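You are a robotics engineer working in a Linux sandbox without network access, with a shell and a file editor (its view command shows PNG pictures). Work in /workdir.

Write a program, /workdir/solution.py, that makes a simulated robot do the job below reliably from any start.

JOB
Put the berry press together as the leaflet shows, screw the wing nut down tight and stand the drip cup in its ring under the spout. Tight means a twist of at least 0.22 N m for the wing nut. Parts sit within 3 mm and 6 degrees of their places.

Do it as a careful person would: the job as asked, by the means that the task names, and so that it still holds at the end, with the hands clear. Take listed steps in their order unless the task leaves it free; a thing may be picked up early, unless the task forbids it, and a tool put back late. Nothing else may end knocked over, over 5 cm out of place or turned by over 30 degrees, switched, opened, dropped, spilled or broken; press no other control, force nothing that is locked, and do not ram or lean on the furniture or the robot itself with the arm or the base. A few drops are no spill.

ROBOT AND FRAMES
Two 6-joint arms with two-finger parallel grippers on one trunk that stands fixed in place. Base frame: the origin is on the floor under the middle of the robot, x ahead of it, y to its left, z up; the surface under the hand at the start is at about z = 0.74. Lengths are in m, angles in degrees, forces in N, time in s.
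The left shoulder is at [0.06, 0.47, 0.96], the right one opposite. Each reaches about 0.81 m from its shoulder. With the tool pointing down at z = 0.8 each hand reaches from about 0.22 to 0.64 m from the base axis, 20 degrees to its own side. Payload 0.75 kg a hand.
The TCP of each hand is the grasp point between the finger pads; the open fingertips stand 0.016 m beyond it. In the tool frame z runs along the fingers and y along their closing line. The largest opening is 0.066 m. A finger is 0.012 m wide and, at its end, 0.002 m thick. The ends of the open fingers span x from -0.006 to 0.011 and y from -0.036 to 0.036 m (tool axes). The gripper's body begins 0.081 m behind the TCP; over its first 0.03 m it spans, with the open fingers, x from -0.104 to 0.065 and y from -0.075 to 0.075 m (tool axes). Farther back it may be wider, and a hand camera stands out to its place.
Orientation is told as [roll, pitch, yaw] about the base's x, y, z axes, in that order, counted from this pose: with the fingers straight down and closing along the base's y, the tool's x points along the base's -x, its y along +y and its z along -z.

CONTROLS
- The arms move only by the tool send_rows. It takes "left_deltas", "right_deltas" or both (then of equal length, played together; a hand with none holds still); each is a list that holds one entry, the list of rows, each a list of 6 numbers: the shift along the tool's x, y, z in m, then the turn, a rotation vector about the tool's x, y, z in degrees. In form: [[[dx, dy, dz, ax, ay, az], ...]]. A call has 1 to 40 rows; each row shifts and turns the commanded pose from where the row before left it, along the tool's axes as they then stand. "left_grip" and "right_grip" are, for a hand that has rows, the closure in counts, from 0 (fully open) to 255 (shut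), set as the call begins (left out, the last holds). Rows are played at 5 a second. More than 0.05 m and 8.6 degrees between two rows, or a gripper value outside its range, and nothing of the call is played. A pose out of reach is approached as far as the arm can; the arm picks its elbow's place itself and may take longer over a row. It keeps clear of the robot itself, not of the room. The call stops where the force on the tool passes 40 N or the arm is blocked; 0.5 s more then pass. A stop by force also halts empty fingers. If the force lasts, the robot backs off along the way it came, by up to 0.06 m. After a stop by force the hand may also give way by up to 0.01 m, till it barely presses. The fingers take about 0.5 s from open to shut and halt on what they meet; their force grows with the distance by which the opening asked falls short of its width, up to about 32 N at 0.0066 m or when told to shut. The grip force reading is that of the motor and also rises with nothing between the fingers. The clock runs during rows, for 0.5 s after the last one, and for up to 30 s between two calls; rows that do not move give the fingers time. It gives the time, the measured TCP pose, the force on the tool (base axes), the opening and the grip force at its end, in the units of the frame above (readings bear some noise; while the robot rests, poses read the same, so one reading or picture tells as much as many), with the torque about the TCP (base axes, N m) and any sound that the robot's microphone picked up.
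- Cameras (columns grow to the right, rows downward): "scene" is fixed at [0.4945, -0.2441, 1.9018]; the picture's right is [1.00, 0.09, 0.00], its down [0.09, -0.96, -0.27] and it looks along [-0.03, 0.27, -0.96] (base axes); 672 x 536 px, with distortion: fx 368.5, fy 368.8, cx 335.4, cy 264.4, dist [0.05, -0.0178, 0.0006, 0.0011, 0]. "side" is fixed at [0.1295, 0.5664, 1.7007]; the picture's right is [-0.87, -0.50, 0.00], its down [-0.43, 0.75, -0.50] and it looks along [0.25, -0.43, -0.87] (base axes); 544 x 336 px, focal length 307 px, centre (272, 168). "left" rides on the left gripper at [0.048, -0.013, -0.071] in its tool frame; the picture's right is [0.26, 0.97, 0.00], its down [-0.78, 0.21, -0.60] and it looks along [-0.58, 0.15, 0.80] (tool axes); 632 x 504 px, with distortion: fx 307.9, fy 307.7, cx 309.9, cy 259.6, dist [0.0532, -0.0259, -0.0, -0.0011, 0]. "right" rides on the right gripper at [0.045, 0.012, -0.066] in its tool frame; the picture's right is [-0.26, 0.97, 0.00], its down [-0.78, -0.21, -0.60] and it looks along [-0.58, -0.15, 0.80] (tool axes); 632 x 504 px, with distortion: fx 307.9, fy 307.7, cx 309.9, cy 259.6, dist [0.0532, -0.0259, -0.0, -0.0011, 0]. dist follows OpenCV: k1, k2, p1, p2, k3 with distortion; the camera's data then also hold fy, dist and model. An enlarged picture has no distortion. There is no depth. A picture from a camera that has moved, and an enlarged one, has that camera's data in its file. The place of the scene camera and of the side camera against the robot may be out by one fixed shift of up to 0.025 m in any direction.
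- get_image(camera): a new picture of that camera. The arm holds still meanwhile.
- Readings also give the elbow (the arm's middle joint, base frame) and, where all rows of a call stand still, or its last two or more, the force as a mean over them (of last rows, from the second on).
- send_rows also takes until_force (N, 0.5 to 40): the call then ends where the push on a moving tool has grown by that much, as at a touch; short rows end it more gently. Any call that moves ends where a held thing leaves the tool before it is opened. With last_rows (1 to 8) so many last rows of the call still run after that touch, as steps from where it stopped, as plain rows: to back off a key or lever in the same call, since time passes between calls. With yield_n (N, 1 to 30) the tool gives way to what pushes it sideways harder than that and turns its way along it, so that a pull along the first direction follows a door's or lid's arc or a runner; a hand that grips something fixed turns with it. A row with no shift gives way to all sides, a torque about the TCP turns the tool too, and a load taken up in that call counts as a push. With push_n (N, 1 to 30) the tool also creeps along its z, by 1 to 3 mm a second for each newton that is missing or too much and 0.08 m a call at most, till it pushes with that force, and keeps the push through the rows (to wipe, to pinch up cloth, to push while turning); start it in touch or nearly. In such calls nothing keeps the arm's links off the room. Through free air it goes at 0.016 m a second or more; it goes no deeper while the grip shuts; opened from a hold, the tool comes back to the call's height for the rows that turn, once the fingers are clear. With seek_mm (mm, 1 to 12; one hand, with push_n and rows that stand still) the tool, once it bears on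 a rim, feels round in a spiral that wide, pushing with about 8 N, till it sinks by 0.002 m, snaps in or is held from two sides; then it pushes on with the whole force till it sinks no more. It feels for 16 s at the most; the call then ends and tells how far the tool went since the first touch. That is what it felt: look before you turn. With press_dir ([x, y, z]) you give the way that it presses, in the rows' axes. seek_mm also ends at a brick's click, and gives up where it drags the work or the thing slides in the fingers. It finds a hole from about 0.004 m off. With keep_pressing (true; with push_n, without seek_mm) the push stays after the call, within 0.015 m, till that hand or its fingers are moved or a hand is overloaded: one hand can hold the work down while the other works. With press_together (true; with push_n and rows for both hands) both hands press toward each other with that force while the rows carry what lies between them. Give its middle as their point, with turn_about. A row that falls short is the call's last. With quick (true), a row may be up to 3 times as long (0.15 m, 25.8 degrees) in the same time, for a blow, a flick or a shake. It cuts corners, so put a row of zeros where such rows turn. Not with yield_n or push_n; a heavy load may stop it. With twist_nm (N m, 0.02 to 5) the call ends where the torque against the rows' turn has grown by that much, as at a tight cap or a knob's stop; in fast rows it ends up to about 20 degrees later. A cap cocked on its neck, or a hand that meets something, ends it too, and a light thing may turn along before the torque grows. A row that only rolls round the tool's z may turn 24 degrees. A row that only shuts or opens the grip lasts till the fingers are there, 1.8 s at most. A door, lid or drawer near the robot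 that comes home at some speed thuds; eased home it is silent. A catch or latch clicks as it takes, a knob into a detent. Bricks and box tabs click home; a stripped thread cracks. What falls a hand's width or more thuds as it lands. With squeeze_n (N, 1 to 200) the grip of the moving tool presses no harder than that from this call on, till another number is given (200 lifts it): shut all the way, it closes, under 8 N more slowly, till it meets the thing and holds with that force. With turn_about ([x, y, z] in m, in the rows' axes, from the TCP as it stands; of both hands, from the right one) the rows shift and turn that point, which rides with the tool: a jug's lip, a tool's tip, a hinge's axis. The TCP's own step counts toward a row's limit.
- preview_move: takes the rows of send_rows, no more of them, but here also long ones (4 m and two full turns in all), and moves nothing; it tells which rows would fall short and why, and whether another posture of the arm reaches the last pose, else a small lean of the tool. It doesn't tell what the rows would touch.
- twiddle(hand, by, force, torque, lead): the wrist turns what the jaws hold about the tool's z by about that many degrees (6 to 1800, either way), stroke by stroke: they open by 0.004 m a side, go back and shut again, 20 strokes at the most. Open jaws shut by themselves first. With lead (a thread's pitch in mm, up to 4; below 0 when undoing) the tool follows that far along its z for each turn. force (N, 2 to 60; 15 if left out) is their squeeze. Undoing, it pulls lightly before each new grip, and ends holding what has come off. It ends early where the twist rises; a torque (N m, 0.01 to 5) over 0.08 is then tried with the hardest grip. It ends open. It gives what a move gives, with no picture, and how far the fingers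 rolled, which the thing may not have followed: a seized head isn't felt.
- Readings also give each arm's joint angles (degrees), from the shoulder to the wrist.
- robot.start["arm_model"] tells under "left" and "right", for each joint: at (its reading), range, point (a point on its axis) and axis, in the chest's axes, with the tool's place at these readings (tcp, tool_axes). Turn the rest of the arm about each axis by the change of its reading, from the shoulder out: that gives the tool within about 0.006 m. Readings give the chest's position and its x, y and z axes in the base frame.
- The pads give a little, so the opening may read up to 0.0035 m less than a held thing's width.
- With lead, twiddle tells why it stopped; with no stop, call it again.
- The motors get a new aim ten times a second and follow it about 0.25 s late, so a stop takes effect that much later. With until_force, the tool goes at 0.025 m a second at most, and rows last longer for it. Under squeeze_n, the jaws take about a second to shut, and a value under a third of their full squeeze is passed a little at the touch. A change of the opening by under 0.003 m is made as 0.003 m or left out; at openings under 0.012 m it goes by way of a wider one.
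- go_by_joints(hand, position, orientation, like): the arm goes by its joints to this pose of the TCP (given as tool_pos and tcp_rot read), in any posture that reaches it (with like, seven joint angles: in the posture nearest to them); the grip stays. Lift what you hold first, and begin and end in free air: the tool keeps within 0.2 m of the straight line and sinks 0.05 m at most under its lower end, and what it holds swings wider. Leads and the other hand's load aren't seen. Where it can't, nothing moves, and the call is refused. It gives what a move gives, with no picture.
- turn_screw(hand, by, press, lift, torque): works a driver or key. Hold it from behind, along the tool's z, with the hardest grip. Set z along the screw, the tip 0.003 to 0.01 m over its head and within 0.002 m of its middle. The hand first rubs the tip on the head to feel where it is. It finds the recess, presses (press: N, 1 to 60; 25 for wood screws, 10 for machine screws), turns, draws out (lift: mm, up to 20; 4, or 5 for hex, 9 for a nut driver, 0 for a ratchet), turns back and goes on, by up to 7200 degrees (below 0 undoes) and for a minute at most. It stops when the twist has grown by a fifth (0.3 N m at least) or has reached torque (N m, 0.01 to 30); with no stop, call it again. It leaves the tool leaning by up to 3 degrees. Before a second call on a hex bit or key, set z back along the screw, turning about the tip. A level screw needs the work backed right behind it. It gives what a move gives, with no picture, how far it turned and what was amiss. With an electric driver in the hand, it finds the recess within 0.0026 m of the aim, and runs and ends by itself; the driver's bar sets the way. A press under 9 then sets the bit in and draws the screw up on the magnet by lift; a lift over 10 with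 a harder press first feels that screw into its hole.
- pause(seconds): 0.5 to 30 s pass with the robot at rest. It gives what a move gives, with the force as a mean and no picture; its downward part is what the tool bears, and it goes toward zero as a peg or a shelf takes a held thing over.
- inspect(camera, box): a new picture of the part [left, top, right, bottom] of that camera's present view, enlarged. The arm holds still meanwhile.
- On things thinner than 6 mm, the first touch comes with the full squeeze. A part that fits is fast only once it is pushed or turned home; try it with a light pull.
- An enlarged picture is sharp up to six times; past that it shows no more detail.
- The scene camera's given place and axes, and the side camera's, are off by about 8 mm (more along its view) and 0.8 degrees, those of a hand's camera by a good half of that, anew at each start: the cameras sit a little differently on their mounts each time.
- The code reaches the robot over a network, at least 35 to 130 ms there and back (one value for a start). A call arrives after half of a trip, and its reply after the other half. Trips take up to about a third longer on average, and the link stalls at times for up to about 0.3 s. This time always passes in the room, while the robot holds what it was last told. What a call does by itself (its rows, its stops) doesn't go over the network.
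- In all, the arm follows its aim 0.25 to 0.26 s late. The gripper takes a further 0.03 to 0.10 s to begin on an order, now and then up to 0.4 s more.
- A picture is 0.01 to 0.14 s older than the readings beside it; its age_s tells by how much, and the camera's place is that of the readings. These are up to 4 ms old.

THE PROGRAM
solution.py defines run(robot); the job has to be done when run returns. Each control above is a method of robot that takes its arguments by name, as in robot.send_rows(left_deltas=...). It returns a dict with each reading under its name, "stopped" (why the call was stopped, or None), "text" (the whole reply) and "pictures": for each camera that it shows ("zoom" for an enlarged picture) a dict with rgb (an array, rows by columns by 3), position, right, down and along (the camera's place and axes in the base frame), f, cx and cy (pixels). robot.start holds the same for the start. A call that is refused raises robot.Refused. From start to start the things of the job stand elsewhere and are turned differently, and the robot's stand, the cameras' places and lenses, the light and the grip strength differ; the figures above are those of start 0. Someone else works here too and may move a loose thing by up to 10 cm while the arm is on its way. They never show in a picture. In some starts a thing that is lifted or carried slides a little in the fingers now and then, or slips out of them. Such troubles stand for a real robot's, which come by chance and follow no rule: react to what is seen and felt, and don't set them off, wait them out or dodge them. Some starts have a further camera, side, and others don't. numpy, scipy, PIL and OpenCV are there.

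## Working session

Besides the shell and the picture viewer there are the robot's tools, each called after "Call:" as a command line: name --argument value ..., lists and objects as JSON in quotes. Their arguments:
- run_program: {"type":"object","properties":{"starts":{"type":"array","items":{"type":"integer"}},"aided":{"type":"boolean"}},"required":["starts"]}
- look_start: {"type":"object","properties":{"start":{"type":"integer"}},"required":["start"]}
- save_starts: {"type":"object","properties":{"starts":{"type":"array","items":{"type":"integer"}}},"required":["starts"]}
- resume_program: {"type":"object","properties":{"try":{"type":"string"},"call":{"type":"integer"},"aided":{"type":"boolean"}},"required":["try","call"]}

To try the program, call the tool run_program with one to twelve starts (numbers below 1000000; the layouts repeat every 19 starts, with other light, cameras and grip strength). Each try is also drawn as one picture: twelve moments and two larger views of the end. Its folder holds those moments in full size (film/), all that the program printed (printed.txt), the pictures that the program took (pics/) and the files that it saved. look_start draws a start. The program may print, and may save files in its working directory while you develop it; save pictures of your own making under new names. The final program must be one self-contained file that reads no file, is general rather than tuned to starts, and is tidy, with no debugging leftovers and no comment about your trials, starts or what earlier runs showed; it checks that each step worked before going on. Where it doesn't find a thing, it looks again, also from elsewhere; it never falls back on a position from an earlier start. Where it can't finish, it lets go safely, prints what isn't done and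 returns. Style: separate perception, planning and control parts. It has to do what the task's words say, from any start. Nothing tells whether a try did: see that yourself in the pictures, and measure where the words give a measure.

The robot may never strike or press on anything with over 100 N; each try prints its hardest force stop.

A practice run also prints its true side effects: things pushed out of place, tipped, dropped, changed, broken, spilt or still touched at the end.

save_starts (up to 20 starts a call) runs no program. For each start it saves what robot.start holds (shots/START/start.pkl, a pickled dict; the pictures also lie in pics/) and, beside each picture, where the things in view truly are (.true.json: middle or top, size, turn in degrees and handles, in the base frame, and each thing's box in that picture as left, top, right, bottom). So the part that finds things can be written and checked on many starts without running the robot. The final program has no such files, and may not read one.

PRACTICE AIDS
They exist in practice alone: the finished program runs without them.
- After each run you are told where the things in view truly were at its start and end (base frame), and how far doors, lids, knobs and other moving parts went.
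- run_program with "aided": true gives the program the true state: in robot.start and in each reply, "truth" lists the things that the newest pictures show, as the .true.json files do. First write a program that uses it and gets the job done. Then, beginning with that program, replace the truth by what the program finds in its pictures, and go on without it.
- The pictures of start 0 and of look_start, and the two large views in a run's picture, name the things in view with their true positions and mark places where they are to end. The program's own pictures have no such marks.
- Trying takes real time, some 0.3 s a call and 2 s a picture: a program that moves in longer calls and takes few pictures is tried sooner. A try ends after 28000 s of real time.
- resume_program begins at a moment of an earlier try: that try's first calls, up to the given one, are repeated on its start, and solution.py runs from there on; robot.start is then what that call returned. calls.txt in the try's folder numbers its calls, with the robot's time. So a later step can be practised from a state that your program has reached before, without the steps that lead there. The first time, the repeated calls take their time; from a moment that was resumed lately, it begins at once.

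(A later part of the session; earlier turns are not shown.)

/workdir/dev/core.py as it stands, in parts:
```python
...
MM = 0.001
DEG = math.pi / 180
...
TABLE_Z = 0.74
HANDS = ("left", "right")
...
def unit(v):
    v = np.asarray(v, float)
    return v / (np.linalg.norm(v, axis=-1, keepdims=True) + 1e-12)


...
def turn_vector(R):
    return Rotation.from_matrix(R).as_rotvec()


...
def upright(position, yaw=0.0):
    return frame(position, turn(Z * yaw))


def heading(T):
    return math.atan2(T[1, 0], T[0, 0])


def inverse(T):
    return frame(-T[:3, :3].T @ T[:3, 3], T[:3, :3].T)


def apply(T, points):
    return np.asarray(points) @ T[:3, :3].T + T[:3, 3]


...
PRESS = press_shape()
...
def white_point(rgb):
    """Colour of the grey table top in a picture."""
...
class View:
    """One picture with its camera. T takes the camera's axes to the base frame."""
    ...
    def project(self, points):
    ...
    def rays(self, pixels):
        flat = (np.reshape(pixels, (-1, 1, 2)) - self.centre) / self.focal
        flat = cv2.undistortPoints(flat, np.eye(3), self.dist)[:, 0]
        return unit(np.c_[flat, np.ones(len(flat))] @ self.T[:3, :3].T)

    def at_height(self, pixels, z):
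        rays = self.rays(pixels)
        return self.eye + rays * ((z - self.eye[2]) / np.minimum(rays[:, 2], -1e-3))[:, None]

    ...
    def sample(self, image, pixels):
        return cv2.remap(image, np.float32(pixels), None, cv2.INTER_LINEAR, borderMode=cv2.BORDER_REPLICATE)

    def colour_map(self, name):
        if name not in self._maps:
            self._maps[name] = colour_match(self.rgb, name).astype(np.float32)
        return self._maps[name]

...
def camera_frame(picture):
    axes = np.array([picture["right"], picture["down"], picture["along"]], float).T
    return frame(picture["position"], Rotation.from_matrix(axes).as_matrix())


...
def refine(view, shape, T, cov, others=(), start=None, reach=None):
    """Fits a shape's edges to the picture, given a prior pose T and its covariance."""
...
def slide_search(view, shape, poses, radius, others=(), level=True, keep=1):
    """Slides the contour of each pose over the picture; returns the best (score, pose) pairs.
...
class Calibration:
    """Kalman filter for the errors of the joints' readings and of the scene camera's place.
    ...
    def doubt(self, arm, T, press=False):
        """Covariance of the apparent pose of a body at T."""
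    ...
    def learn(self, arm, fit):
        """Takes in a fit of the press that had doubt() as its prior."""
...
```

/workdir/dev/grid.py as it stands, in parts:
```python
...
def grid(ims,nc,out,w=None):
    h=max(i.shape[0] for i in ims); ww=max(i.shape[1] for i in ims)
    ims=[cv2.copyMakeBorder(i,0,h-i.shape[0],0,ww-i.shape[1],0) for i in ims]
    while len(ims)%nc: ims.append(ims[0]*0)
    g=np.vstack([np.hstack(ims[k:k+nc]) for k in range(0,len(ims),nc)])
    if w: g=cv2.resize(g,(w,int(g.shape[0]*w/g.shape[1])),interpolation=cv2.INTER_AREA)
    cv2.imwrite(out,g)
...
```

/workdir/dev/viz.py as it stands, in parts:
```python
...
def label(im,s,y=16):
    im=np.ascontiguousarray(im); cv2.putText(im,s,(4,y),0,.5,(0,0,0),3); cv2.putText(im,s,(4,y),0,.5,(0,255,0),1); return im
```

View /workdir/dev/a.png

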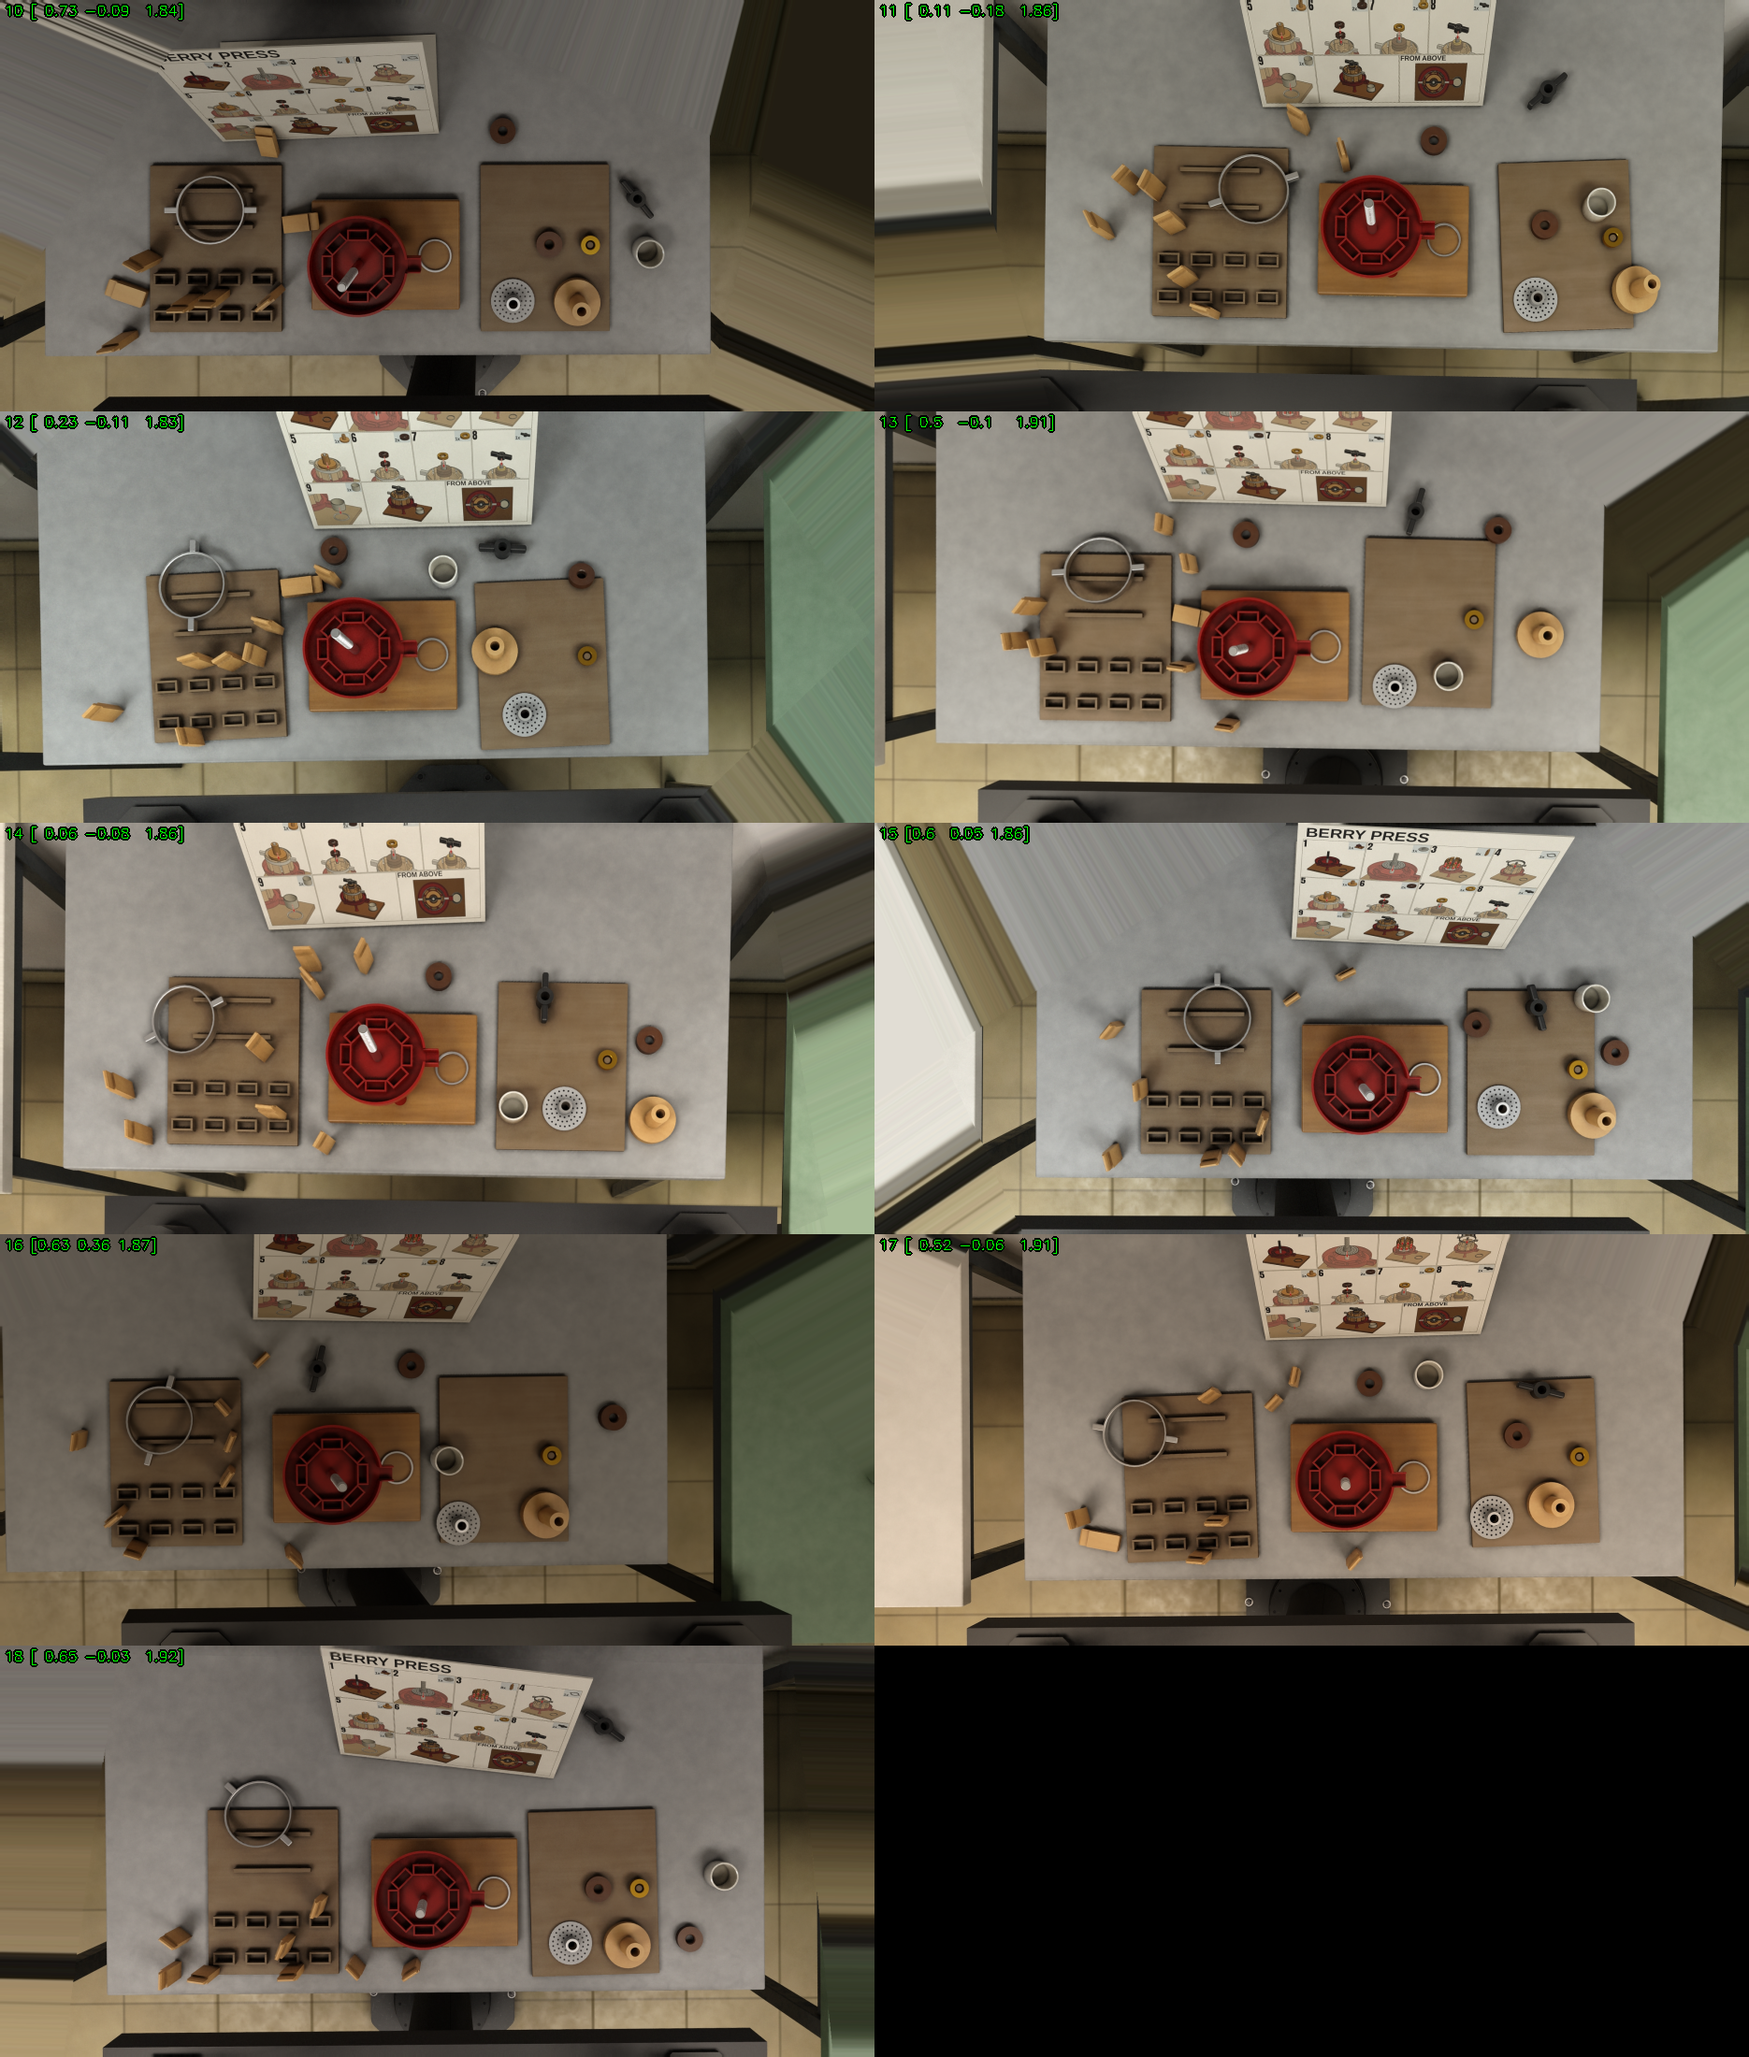

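```bash
cd /workdir && cat dev/bundle.py dev/grid.py && sed -n 1,60p dev/partfit.py
```

```text
from core import *
from scipy.spatial import cKDTree
def bundle(D,free,poses,obs,widths=(3,2,1.5,1,1,.8,.8,.8),dsig=3.,bias=False):
    """poses: list of [T,cov,prior]; obs: list of (view,pose index,make,others)"""
    D=dict(D); D0=dict(D); nf=len(free); n=nf+6*len(poses)
    for it,w in enumerate(widths):
        A=np.zeros((n,n)); b=np.zeros(n); A[:nf,:nf]=np.eye(nf)/dsig**2; b[:nf]=[(D0[k]-D[k])/dsig**2 for k in free]
        for i,(T,cov,P) in enumerate(poses):
            s=slice(nf+6*i,nf+6*i+6); I=np.linalg.inv(cov); A[s,s]+=I; b[s]+=I@step_between(T,P)
        eps=0.002; cache={}; rs=[]
        for v,i,make,oth in obs:
            if make not in cache: cache[make]=(make(D),[make({**D,k:D[k]+eps}) if k!='bias' else None for k in free])
            sh,shs=cache[make]; T=poses[i][0]
            c=Contour(v,sh,T,oth,1500)
            if len(c)<10: continue
            J=c.jacobian(v,T[:3,3]); eye=apply(inverse(T),v.eye); Jd=[]
            for s2 in shs:
                if s2 is None: Jd.append(np.zeros(len(c))); continue
                P=s2.edges(eye)[:,:3]; d,j=cKDTree(P).query(c.local); dP=np.where((d<2e-5)[:,None],P[j]-c.local,0)
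                Jd.append(((dP@T[:3,:3].T)*J[:,:3]).sum(1)/eps)
            F=np.zeros((len(c),n)); F[:,:nf]=np.array(Jd).T.reshape(len(c),nf); F[:,nf+6*i:nf+6*i+6]=J
            off,wt=c.candidates(v,int(3*w+2)); sup=wt*np.exp(-.5*(off/w)**2); t=np.take_along_axis(off,sup.argmax(1)[:,None],1)[:,0]; W=sup.max(1)*4
            A+=(F.T*W)@F; b+=(F.T*W)@t; rs.append(np.mean((abs(t)<1)&(W>.8)))
        d=np.linalg.solve(A,b)
        for k,x in zip(free,d): D[k]+=float(x)
        for i,p in enumerate(poses): p[0]=moved(p[0],d[nf+6*i:nf+6*i+6])
    sg=np.sqrt(np.diag(np.linalg.inv(A)))
    print(np.mean(rs).round(2),' '.join(f'{k}={D[k]:.2f}({s:.2f})' for k,s in zip(free,sg)))
    return D
import pickle,cv2,numpy as np,sys
def grid(ims,nc,out,w=None):
    h=max(i.shape[0] for i in ims); ww=max(i.shape[1] for i in ims)
    ims=[cv2.copyMakeBorder(i,0,h-i.shape[0],0,ww-i.shape[1],0) for i in ims]
    while len(ims)%nc: ims.append(ims[0]*0)
    g=np.vstack([np.hstack(ims[k:k+nc]) for k in range(0,len(ims),nc)])
    if w: g=cv2.resize(g,(w,int(g.shape[0]*w/g.shape[1])),interpolation=cv2.INTER_AREA)
    cv2.imwrite(out,g)
if __name__=='__main__':
    L=pickle.load(open(sys.argv[1]+'/log.pkl','rb'))
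    if len(sys.argv)==2:
        for i,l in enumerate(L): print(i,l['cam'],l['tag'],l['pic']['rgb'].shape,l['pic']['f'])
    else:
        idx=eval(sys.argv[2]); ims=[]
        for i in idx:
            im=L[i]['pic']['rgb'][:,:,::-1].copy(); cv2.putText(im,str(i),(5,20),0,.7,(0,255,0),2); ims.append(im)
        grid(ims,int(sys.argv[3]),'dev/a.png',int(sys.argv[4]) if len(sys.argv)>4 else None)
import sys; sys.path.insert(0,'dev')
from bundle import *; from viz import *
from dimfit import mkview
def stave(d):
    t,w,c=d['t'],d['w'],d['c']
    tongue=[(x*t,y*w,z) for x in(-1,1) for y in(-1,1) for z in (d['s']-1,78-d['ch'])]+[(x*(t-c),y*(w-c),78) for x in(-1,1) for y in(-1,1)]
    return Shape({'wood':[box((-d['a'],d['a']),(-16,16),(0,d['s'])),Block(np.array(tongue)*MM)]},2*MM)
M={'basket stave':(stave,dict(a=7,s=64,t=3.5,w=14.5,c=1.5,ch=2.5),['a','s','t','w','c','ch']),
'sieve disc':(lambda d:Shape({'steel':[tube(0,42,0,d['h']),tube(d['ri'],d['r'],d['h']-1,d['H'])]},2*MM),dict(h=3,r=13,ri=9,H=22),['h','r','ri','H']),
'press plate':(lambda d:Shape({'wood':[tube(0,44,0,d['h']),tube(d['ri'],d['r'],d['h']-1,d['H'])]},2*MM),dict(h=12,r=16,ri=9,H=60),['h','r','ri','H']),
'spacer block':(lambda d:Shape({'brown':[tube(d['ri'],25,0,d['H'])]},2*MM),dict(ri=9,H=11),['ri','H']),
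'thrust washer':(lambda d:Shape({'brass':[tube(d['ri'],18,0,d['H'])]},2*MM),dict(ri=9,H=8),['ri','H']),
'drip cup':(lambda d:Shape({'pale':[tube(d['ri'],27,0,d['H']),tube(0,d['ri']+1,0,3)]},2*MM),dict(ri=24,H=34),['ri','H']),
'steel hoop':(lambda d:Shape({'steel':[tube(d['ri'],64.5,0,d['H'])]+[box((s*63,s*d['L']),(-d['w'],d['w']),(d['z0'],d['z1'])) for s in(-1,1)]},2*MM),dict(ri=61.5,H=14,L=88,w=6,z0=1,z1=13),['ri','H','L','w','z0','z1']),
'wing nut':(lambda d:Shape({'black':[tube(d['ri'],d['r'],0,d['H'])]+[box((s*14,s*46),(-d['w'],d['w']),(d['z0'],d['z1'])) for s in(-1,1)]},2*MM),dict(ri=8,r=16,H=22,w=5,z0=6,z1=23),['ri','r','H','w','z0','z1'])}
if __name__=='__main__':
  views=[]
  for run in ('007_start0','007_start18'):
    for l in pickle.load(open(f'runs/{run}/log.pkl','rb')):
        if l['tag']=='wide': views.append(l)
  ims=[]
  for name in sys.argv[1:] or M:
    make,D,free=M[name]; sh=make(D); poses=[];obs=[]
    for l in views:
        v=None
        for t in l['truth']:
            if t['name']!=name or t['tilt']>11: continue
            T=upright(np.array(t['centre'])-Z*t['size'][2]/2,t['yaw']*DEG); v0=View(l['pic'],np.ones(3)) if 'v0' not in l else l['v0']; l['v0']=v0
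            u=v0.project(np.array(t['centre']))
            if not(0.05<v0.depth(np.array(t['centre']))<0.3 and 60<u[0]<570 and 40<u[1]<210): continue
            if v is None: v=mkview(l) if name!='wing nut' else View(l['pic'],white_point(l['pic']['rgb']))
            r=slide_search(v,sh,[T],0.025,level=False)
            if not r: continue
            cov=spread(8*MM,(3+t['tilt'])*DEG); f=refine(v,sh,T,cov,start=r[0][1],reach=10); f=refine(v,sh,T,cov,start=f.T,reach=4)
            if f.quality>0.55 and f.seen>0.4 and len(obs)<24: obs.append((v,len(poses),make,())); poses.append([f.T,cov,T])
    print(name,len(obs))
    if not obs: continue
    D=bundle(D,free,poses,obs); sh=make(D)
    o=sorted(obs,key=lambda o:o[0].depth(poses[o[1]][0][:3,3]))[:3]
    ims+=[draw(o[0],[(sh,poses[o[1]][0],(0,255,0))],k=3 if 'hoop' not in name else 1.5,crop=380) for o in o]
  grid(ims,6,'dev/a.png',1900)
```

```bash
cd /workdir && export OMP_NUM_THREADS=1 && cat > dev/t.py <<'EOF'
import sys; sys.path.insert(0,'dev')
from core import *; from viz import *
L=pickle.load(open('runs/007_start18/log.pkl','rb'))
ims=[]
for l in L:
    if l['cam'] in HANDS:
        p=l['pic']; print(l['cam'],l['tag'],np.round(white_point(p['rgb'])),p['rgb'].mean().round())
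        ims.append(label(cv2.resize(p['rgb'][:,:,::-1],None,fx=.6,fy=.6),l['tag']))
grid(ims,5,'dev/a.png')
EOF
python3 dev/t.py
```

```text
right wide [180. 168. 161.] 107.0
right wide [163. 153. 146.] 102.0
right wide [163. 153. 146.] 96.0
right wide [149. 140. 133.] 88.0
right wide [186. 174. 166.] 89.0
right wide [108. 100.  95.] 82.0
left wide [242. 232. 225.] 111.0
left wide [182. 172. 165.] 97.0
left wide [199. 190. 184.] 106.0
left wide [121. 114. 108.] 86.0
left wide [122. 115. 110.] 101.0
left wide [179. 170. 162.] 98.0
left wide [226. 216. 208.] 132.0
left wide [236. 226. 219.] 119.0
left wide [205. 195. 188.] 121.0
left wide [127. 120. 114.] 89.0
left wide [185. 176. 167.] 97.0
left wide [176. 168. 160.] 101.0
left wide [152. 143. 136.] 98.0
left wide [198. 188. 180.] 119.0
left wide [229. 219. 212.] 135.0
left wide [169. 160. 153.] 95.0
left wide [142. 135. 128.] 88.0
left wide [142. 134. 128.] 90.0
left wide [195. 183. 175.] 114.0
left wide [192. 182. 175.] 123.0
left wide [163. 155. 149.] 115.0
left wide [180. 172. 164.] 106.0
left wide [114. 108. 103.] 85.0
left wide [138. 130. 124.] 87.0
left wide [177. 168. 161.] 106.0
left wide [209. 200. 194.] 124.0
left wide [190. 180. 173.] 109.0
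left wide [178. 170. 163.] 122.0
left wide [223. 213. 206.] 141.0
left wide [132. 124. 119.] 83.0
left wide [200. 191. 183.] 105.0
left wide [255. 247. 239.] 120.0
left wide [186. 177. 169.] 103.0
left wide [175. 166. 159.] 114.0
left wide [170. 162. 154.] 104.0
left wide [104.  98.  93.] 86.0
left wide [207. 198. 191.] 131.0
left wide [206. 195. 186.] 118.0
left wide [160. 151. 144.] 100.0
left wide [188. 180. 172.] 97.0
left wide [205. 195. 187.] 104.0
left wide [119. 112. 107.] 92.0
left wide [167. 158. 150.] 128.0
left wide [141. 133. 126.] 104.0
left wide [177. 169. 162.] 113.0
left wide [129. 121. 115.] 107.0
left wide [202. 193. 186.] 121.0
left wide [158. 149. 141.] 119.0
left wide [168. 159. 152.] 132.0
left wide [224. 214. 207.] 123.0
left wide [188. 180. 173.] 115.0
left wide [154. 147. 140.] 99.0
left wide [169. 160. 153.] 113.0
left wide [186. 177. 169.] 98.0
right wide [156. 146. 138.] 96.0
right wide [166. 155. 147.] 88.0
right wide [166. 155. 148.] 101.0
right wide [164. 154. 145.] 99.0
right wide [162. 153. 146.] 114.0
right wide [166. 156. 149.] 110.0
right wide [150. 140. 133.] 102.0
right wide [176. 164. 156.] 103.0
right wide [149. 140. 133.] 110.0
right wide [165. 154. 146.] 106.0
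right wide [173. 162. 155.] 106.0
right wide [157. 147. 139.] 94.0
right wide [152. 142. 135.] 106.0
right wide [175. 164. 157.] 113.0
right wide [165. 154. 147.] 99.0
right wide [171. 160. 152.] 90.0
right wide [151. 141. 133.] 96.0
right wide [162. 151. 143.] 109.0
right wide [171. 159. 151.] 100.0
right wide [158. 148. 141.] 117.0
right wide [167. 157. 150.] 116.0
right wide [151. 141. 134.] 99.0
right wide [168. 158. 149.] 105.0
right wide [143. 134. 127.] 89.0
```

View /workdir/dev/a.png

```text
read_image /workdir/dev/a.png failed: ret.returncode=1, ret.stderr=b'convert: the picture is 1895x5134 pixels; each side may be at most 4096\n'
```

```bash
cd /workdir && export OMP_NUM_THREADS=1 && cat > dev/t.py <<'EOF'
import sys,time; sys.path.insert(0,'dev')
from core import *; from viz import *
def blobs(view,name,least,level=0.5):
    n,lab,st,cen=cv2.connectedComponentsWithStats(np.uint8(view.colour_map(name)>level))
    return [(st[k,4],cen[k],lab==k) for k in np.argsort(-st[1:,4])+1 if st[k,4]>=least]
def press_cam(s):
    p,truth,wide=pickle.load(open(f'dev/mos{s}.pkl','rb'))
    v=View(p,white_point(p['rgb'][250:750,400:1700]))
    b=blobs(v,'red',5000)[0]
    c=v.at_height(b[1],TABLE_Z+0.08)[0]; c[2]=TABLE_Z
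    r=slide_search(v,PRESS,[upright(c,a*DEG) for a in range(-180,180,5)],0.02)
    cal=Calibration(v.T,r[0][1])
    f=refine(v,PRESS,cal.press,cal.doubt(None,cal.press,True)[0],reach=8)
    cal.learn(None,f); v.T=cal.scene
    return v,cal,f,truth,wide
if __name__=='__main__':
  ims=[]
  for s in range(19):
    t=time.time(); v,cal,f,truth,wide=press_cam(s)
    print(s,round(f.quality,2),np.round(cal.press[:3,3],4),round(heading(cal.press)/DEG,1),np.round((f.T[2,3]-TABLE_Z)*1000,1),np.round(turn_vector(f.T[:3,:3]@cal.press[:3,:3].T)/DEG,2),round(time.time()-t,1))
    if s in(14,11,15,13):
        # rectified at tray height, press axes
        xs,ys=np.meshgrid(np.arange(-420,-90,1/3),np.arange(250,-190,-1/3))
        P=apply(cal.press,np.dstack([xs,ys,xs*0+8])*MM)
        ims.append(v.sample(v.raw,v.project(P))[:,:,::-1]); print(apply(inverse(cal.press),v.eye))
  grid(ims[:2],2,'dev/a.png')
EOF
python3 dev/t.py
```

```text
0 0.81 [0.4521 0.0234 0.7401] -90.9 11.1 [ 1.04  0.44 -0.04] 2.8
1 0.87 [0.4198 0.0102 0.7399] -90.2 -1.9 [ 0.28 -0.71  0.  ] 2.7
2 0.84 [0.4328 0.1113 0.7401] -90.3 10.0 [ 0.87 -0.36 -0.03] 2.8
3 0.84 [0.3784 0.0722 0.7402] -89.8 11.5 [-0.33  0.19 -0.  ] 2.6
4 0.83 [0.4413 0.1194 0.7399] -89.8 -4.4 [ 0.4  -0.26 -0.02] 2.8
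5 0.78 [0.4136 0.2202 0.74  ] -89.1 7.7 [ 1.12 -0.21  0.  ] 2.7
6 0.85 [0.4263 0.1045 0.74  ] -89.2 -2.7 [0.08 0.28 0.01] 2.7
7 0.84 [ 0.3926 -0.0277  0.7401] -90.0 11.4 [ 0.93 -0.62 -0.01] 2.8
8 0.84 [0.5297 0.0102 0.7398] -90.7 -9.6 [-0.34 -0.14 -0.01] 2.7
9 0.8 [ 0.462  -0.0888  0.7398] -90.5 -0.3 [ 1.1   0.57 -0.02] 2.8
10 0.84 [0.4357 0.1316 0.74  ] -89.8 5.1 [ 0.11  0.37 -0.01] 2.7
11 0.83 [ 0.4297 -0.1327  0.7402] -90.9 19.5 [ 0.64 -0.88 -0.05] 2.7
[ 0.04895006 -0.31346615  1.10634702]
12 0.87 [0.4295 0.1351 0.7401] -89.2 6.4 [ 0.25 -0.67  0.04] 2.9
13 0.77 [0.4523 0.1129 0.7402] -90.6 9.7 [-0.48 -0.75  0.  ] 2.7
[0.21177134 0.05228761 1.1613461 ]
14 0.83 [0.4204 0.1069 0.7399] -91.1 2.3 [-0.3  -1.02  0.02] 2.8
[ 0.19351588 -0.35208656  1.12523064]
15 0.83 [ 0.4273 -0.0919  0.7399] -90.3 -6.7 [0.52 0.19 0.01] 2.6
[-0.14234808  0.16771728  1.12341663]
16 0.82 [0.4549 0.2111 0.7401] -89.4 3.5 [ 0.37 -0.82  0.01] 2.6
17 0.88 [ 0.4461 -0.0766  0.74  ] -89.7 0.6 [ 0.77 -0.11  0.02] 2.5
18 0.85 [0.4365 0.016  0.7399] -89.6 -4.8 [ 0.4  -0.29  0.03] 1.9
```

View /workdir/dev/a.png

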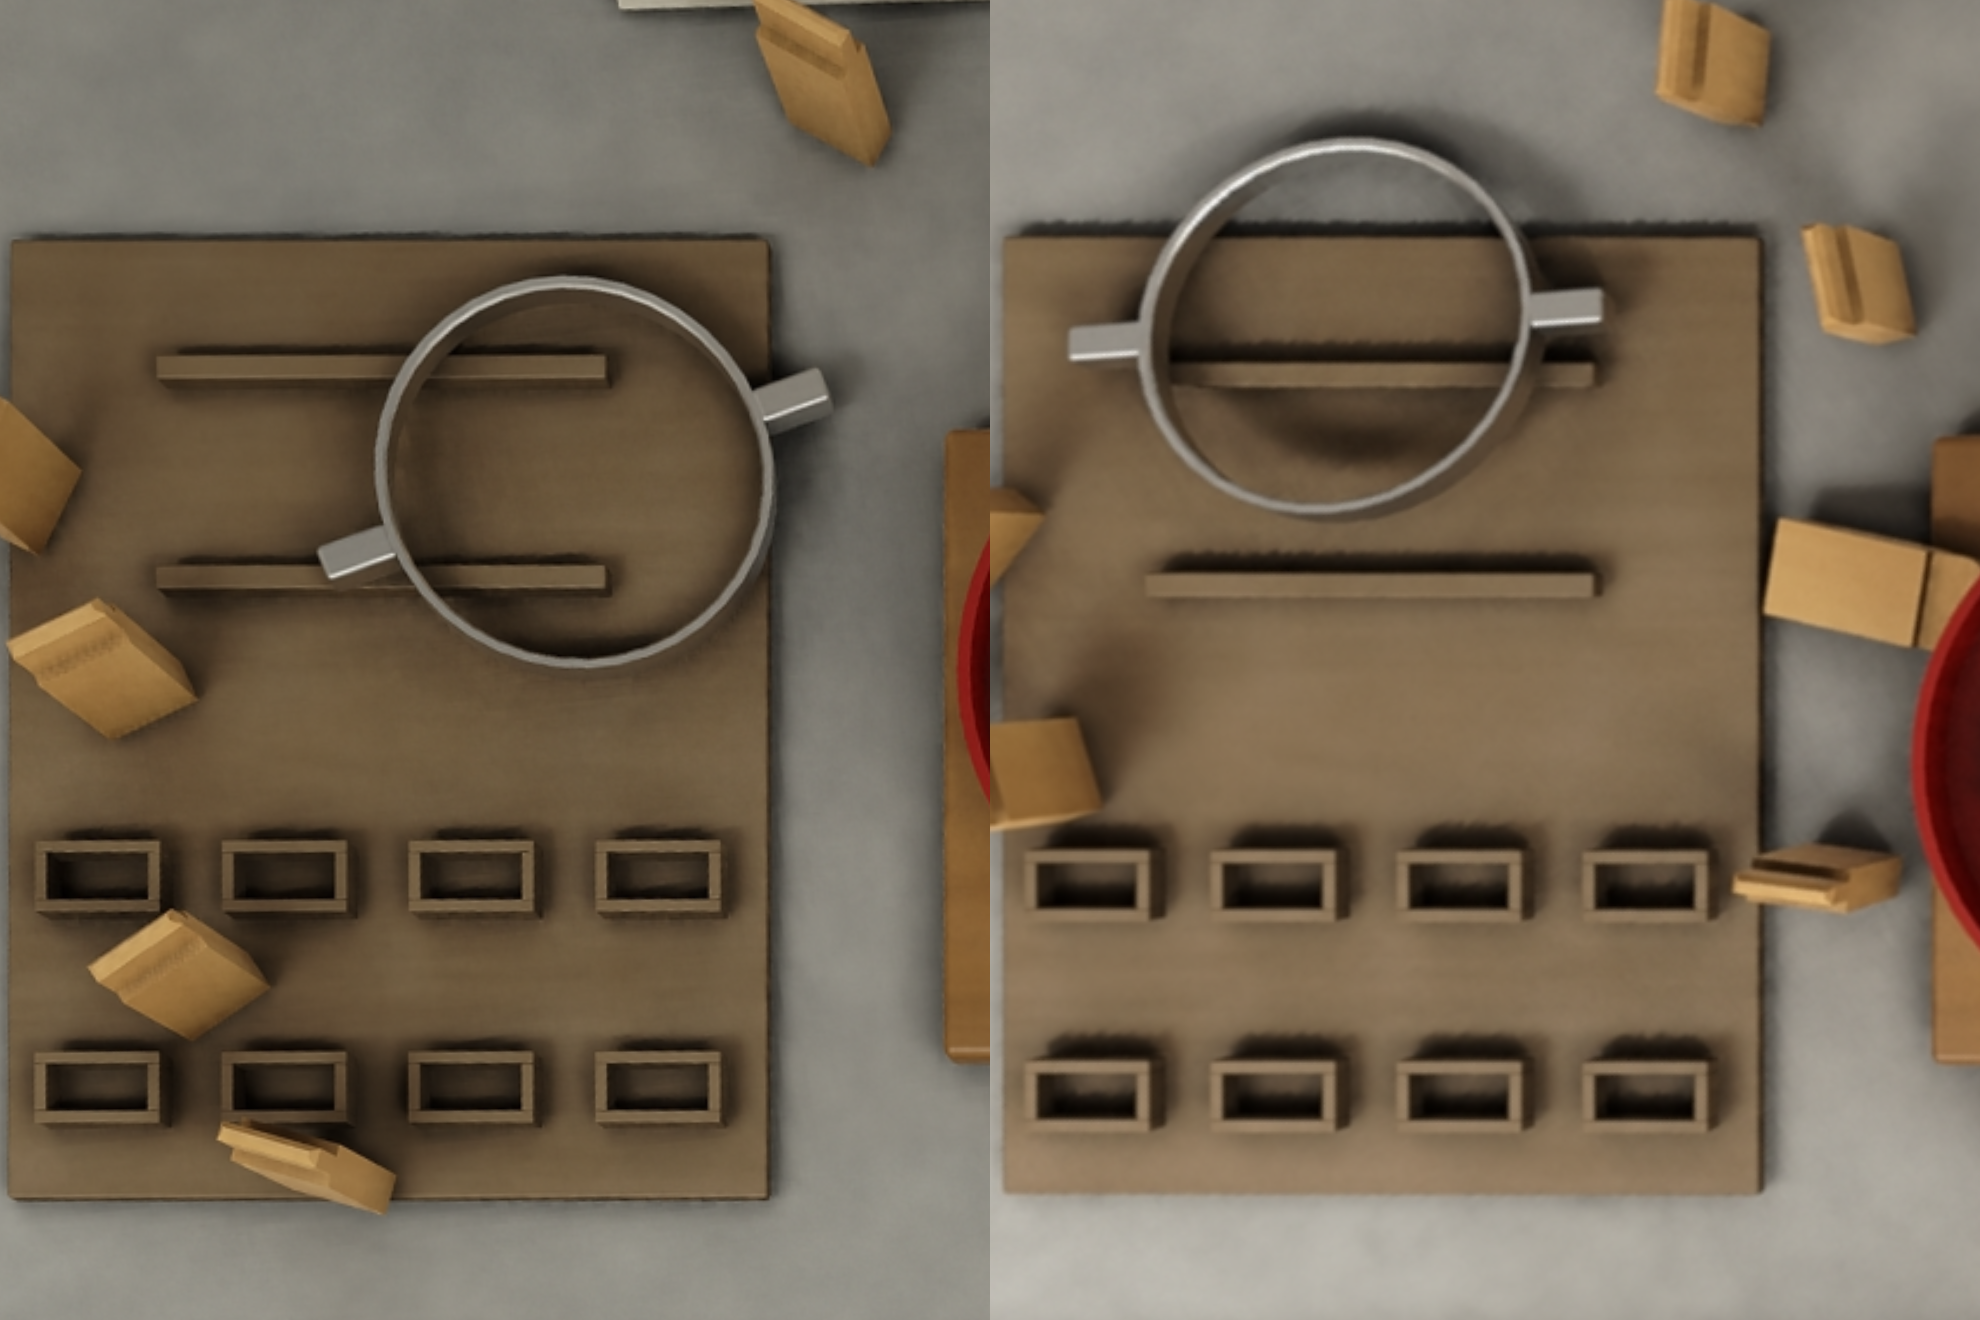

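```bash
cd /workdir && export OMP_NUM_THREADS=1 && cp dev/t.py dev/pc.py && cat > dev/t.py <<'EOF'
import sys,time; sys.path.insert(0,'dev')
from pc import *
ims=[];im2=[]
for s in (0,10,12,18):
    v,cal,f,truth,wide=press_cam(s)
    xs,ys=np.meshgrid(np.arange(170,500,1/1.5),np.arange(200,-190,-1/1.5))
    P=apply(cal.press,np.dstack([xs,ys,xs*0+8])*MM)
    ims.append(v.sample(v.raw,v.project(P))[:,:,::-1])
    w=View(wide,np.ones(3)); c=w.project(cal.press[:3,3]+[.33,0,.1]).astype(int)
    x0,y0=max(c[0]-125,0),max(c[1]-100,0)
    im2.append(label(cv2.resize(wide['rgb'][y0:y0+200,x0:x0+248,::-1],None,fx=2,fy=2,interpolation=cv2.INTER_CUBIC),f'{s} {x0} {y0}'))
grid(ims+im2,4,'dev/a.png')
EOF
python3 dev/t.py
```

```text
(no output)
```

View /workdir/dev/a.png

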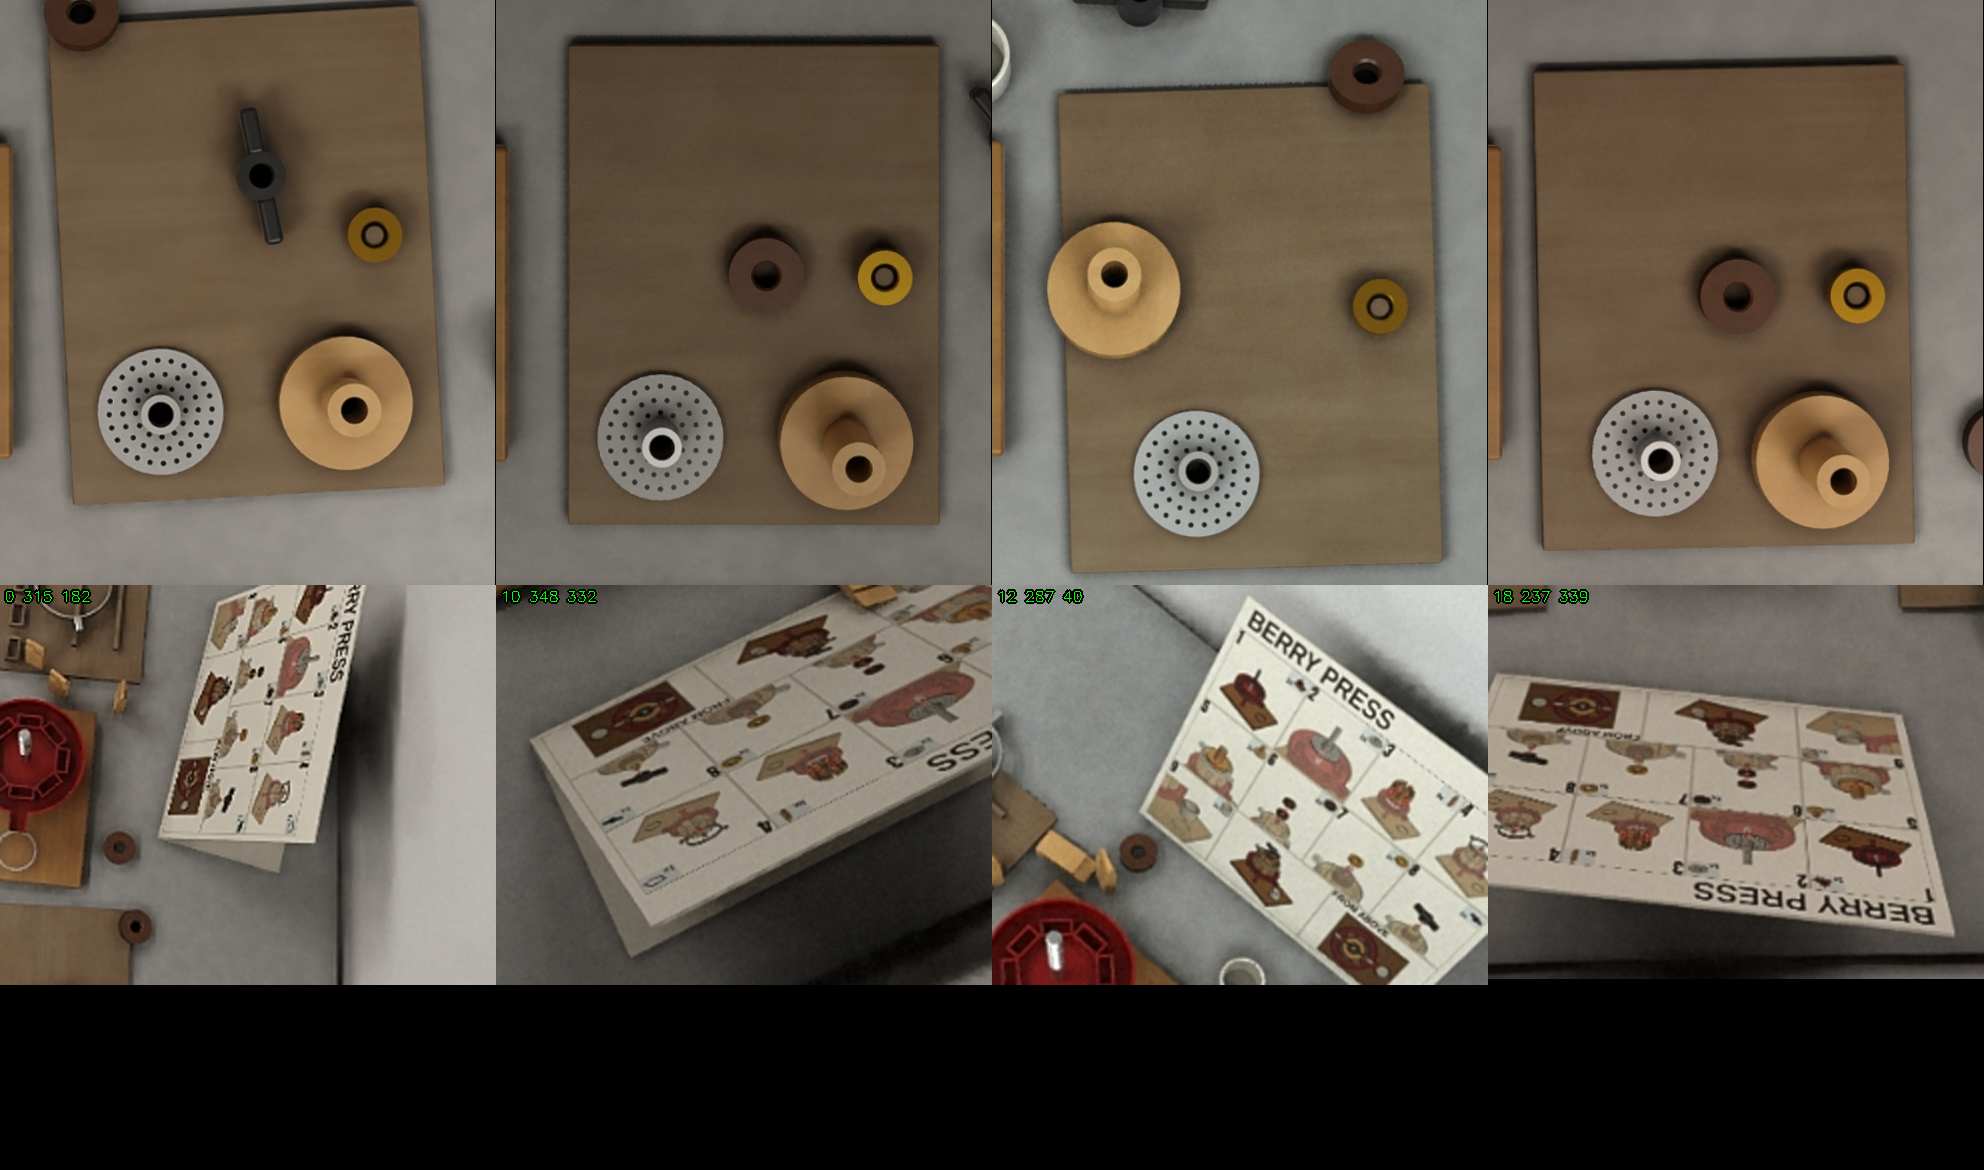

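```bash
cd /workdir && export OMP_NUM_THREADS=1 && cat > dev/t.py <<'EOF'
import sys,time; sys.path.insert(0,'dev')
from pc import *
def W(s):
    v,cal,f,truth,wide=press_cam(s); p=pickle.load(open(f'dev/mos{s}.pkl','rb'))[0]
    E=cal.scene@inverse(camera_frame(p)); return v,View(wide,np.ones(3),E@camera_frame(wide))
def px(x,y,x0,y0,k): return np.array([(x-496*k+.5)/2-.5+x0,(y-585+.5)/2-.5+y0])
for s,b,b2,t in ((0,px(158,838,315,182,0),px(218,600,315,182,0),px(316,843,315,182,0)),(12,px(1140,813,287,40,2),px(1350,985,287,40,2),px(1248,596,287,40,2)),(18,px(1902,715,237,339,3),px(1497,674,237,339,3),px(1954,936,237,339,3)),(10,px(529,740,348,332,1),px(840,590,348,332,1),px(648,926,348,332,1))):
    v,w=W(s); B,B2=w.at_height(np.array([b,b2]),TABLE_Z+.002); e=unit(B2-B); r=w.rays(t)[0]
    T=w.eye+r*((B-w.eye)@e)/(r@e); print(s,B,B2,np.linalg.norm(B2-B),T-B,np.linalg.norm((T-B)[:2]), r@e)
    if s==0: print(w.at_height(px(279,873,315,182,0),TABLE_Z)-B)
    if s==10: print(w.at_height(px(631,957,348,332,1),TABLE_Z)-B)
    c=(B+B2)/2+[.03,0,.04]; u=v.project(c).astype(int); pp=v.rgb[u[1]-30:u[1]+30,u[0]-200:u[0]+200].reshape(-1,3); pp=pp[pp.mean(1)>np.percentile(pp.mean(1),60)]; m=np.median(pp,0); print('  colour',m.mean(),-np.diff(np.log(m+.03)))
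EOF
python3 dev/t.py
```

```text
0 [ 0.66896409 -0.06893294  0.742     ] [0.7479502  0.34592563 0.742     ] 0.422310832876149 [ 0.14609437 -0.02781532  0.26996659] 0.14871871651833485 0.21245046904369738
[[ 0.18854997 -0.03542447 -0.002     ]]
  colour 1.4577664 [0.01258102 0.04267985]
12 [0.67568153 0.2268998  0.742     ] [ 0.68381796 -0.11979935  0.742     ] 0.34679461837950415 [0.14836028 0.00348176 0.26238523] 0.14840112771910802 -0.30506374320357077
  colour 1.5010328 [0.02020538 0.04723564]
18 [0.7048564  0.18041059 0.742     ] [ 0.657632  -0.2346331  0.742    ] 0.4177216902689966 [ 0.15000346 -0.01706766  0.25773753] 0.1509713271727448 -0.22638363871860606
  colour 1.4496175 [0.01715949 0.05452931]
10 [ 0.66732809 -0.00792676  0.742     ] [0.65427362 0.30505409 0.742     ] 0.31325298177092803 [0.15045384 0.00627545 0.23996479] 0.15058465736170534 0.0975390881915529
[[ 0.19149864  0.00797503 -0.002     ]]
  colour 1.4109682 [0.01381332 0.05003151]
```

```bash
cd /workdir && export OMP_NUM_THREADS=1 && python3 -c "
import pickle
for s in range(19):
    t=pickle.load(open(f'dev/mos{s}.pkl','rb'))[1]
    print(s,'; '.join(f\"{x['name'].split()[-1]} {x['tilt']} z{x['foot_top_z']} {x['centre'][:2]}\" for x in t if x['tilt']>0))
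"
```

```text
0 stave 90 z[0.74, 0.754] [0.264, 0.124]; hoop 4 z[0.748, 0.774] [0.481, 0.342]; block 16 z[0.739, 0.765] [0.63, -0.207]
1 hoop 13 z[0.733, 0.792] [0.58, 0.3]
2 stave 68 z[0.739, 0.8] [0.394, 0.239]; hoop 9 z[0.746, 0.783] [0.488, 0.405]; cup 13 z[0.739, 0.785] [0.603, -0.26]; nut 16 z[0.733, 0.782] [0.604, -0.123]
3 stave 57 z[0.739, 0.795] [0.414, 0.173]; stave 57 z[0.739, 0.794] [0.422, 0.2]; hoop 10 z[0.736, 0.779] [0.471, 0.477]; plate 7 z[0.74, 0.811] [0.323, -0.424]
4 stave 90 z[0.74, 0.754] [0.511, 0.607]; block 14 z[0.738, 0.765] [0.616, -0.239]; nut 21 z[0.731, 0.783] [0.609, -0.356]
5 stave 90 z[0.74, 0.754] [0.327, 0.687]; hoop 5 z[0.744, 0.777] [0.542, 0.591]
6 hoop 5 z[0.745, 0.777] [0.511, 0.481]
7 stave 90 z[0.74, 0.754] [0.611, 0.143]; stave 78 z[0.74, 0.77] [0.323, 0.104]; stave 90 z[0.74, 0.754] [0.523, 0.07]; hoop 8 z[0.739, 0.779] [0.568, 0.32]
8 hoop 5 z[0.744, 0.777] [0.656, 0.275]
9 hoop 5 z[0.747, 0.774] [0.521, 0.142]
10 stave 90 z[0.74, 0.754] [0.365, 0.586]; stave 71 z[0.74, 0.779] [0.501, 0.243]; stave 45 z[0.739, 0.804] [0.658, 0.304]
11 hoop 5 z[0.744, 0.777] [0.524, 0.095]; plate 11 z[0.739, 0.816] [0.351, -0.633]
12 stave 90 z[0.74, 0.754] [0.575, 0.236]; hoop 5 z[0.744, 0.777] [0.575, 0.439]; block 17 z[0.739, 0.766] [0.586, -0.303]
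13 stave 71 z[0.74, 0.78] [0.493, 0.241]; hoop 13 z[0.74, 0.786] [0.578, 0.418]; block 11 z[0.739, 0.761] [0.664, -0.343]
14 hoop 7 z[0.74, 0.78] [0.521, 0.501]
15 hoop 6 z[0.743, 0.781] [0.555, 0.188]
16 hoop 8 z[0.742, 0.787] [0.535, 0.539]
17 stave 90 z[0.74, 0.754] [0.319, 0.398]; hoop 8 z[0.739, 0.78] [0.526, 0.322]
18 hoop 10 z[0.732, 0.785] [0.593, 0.341]
```

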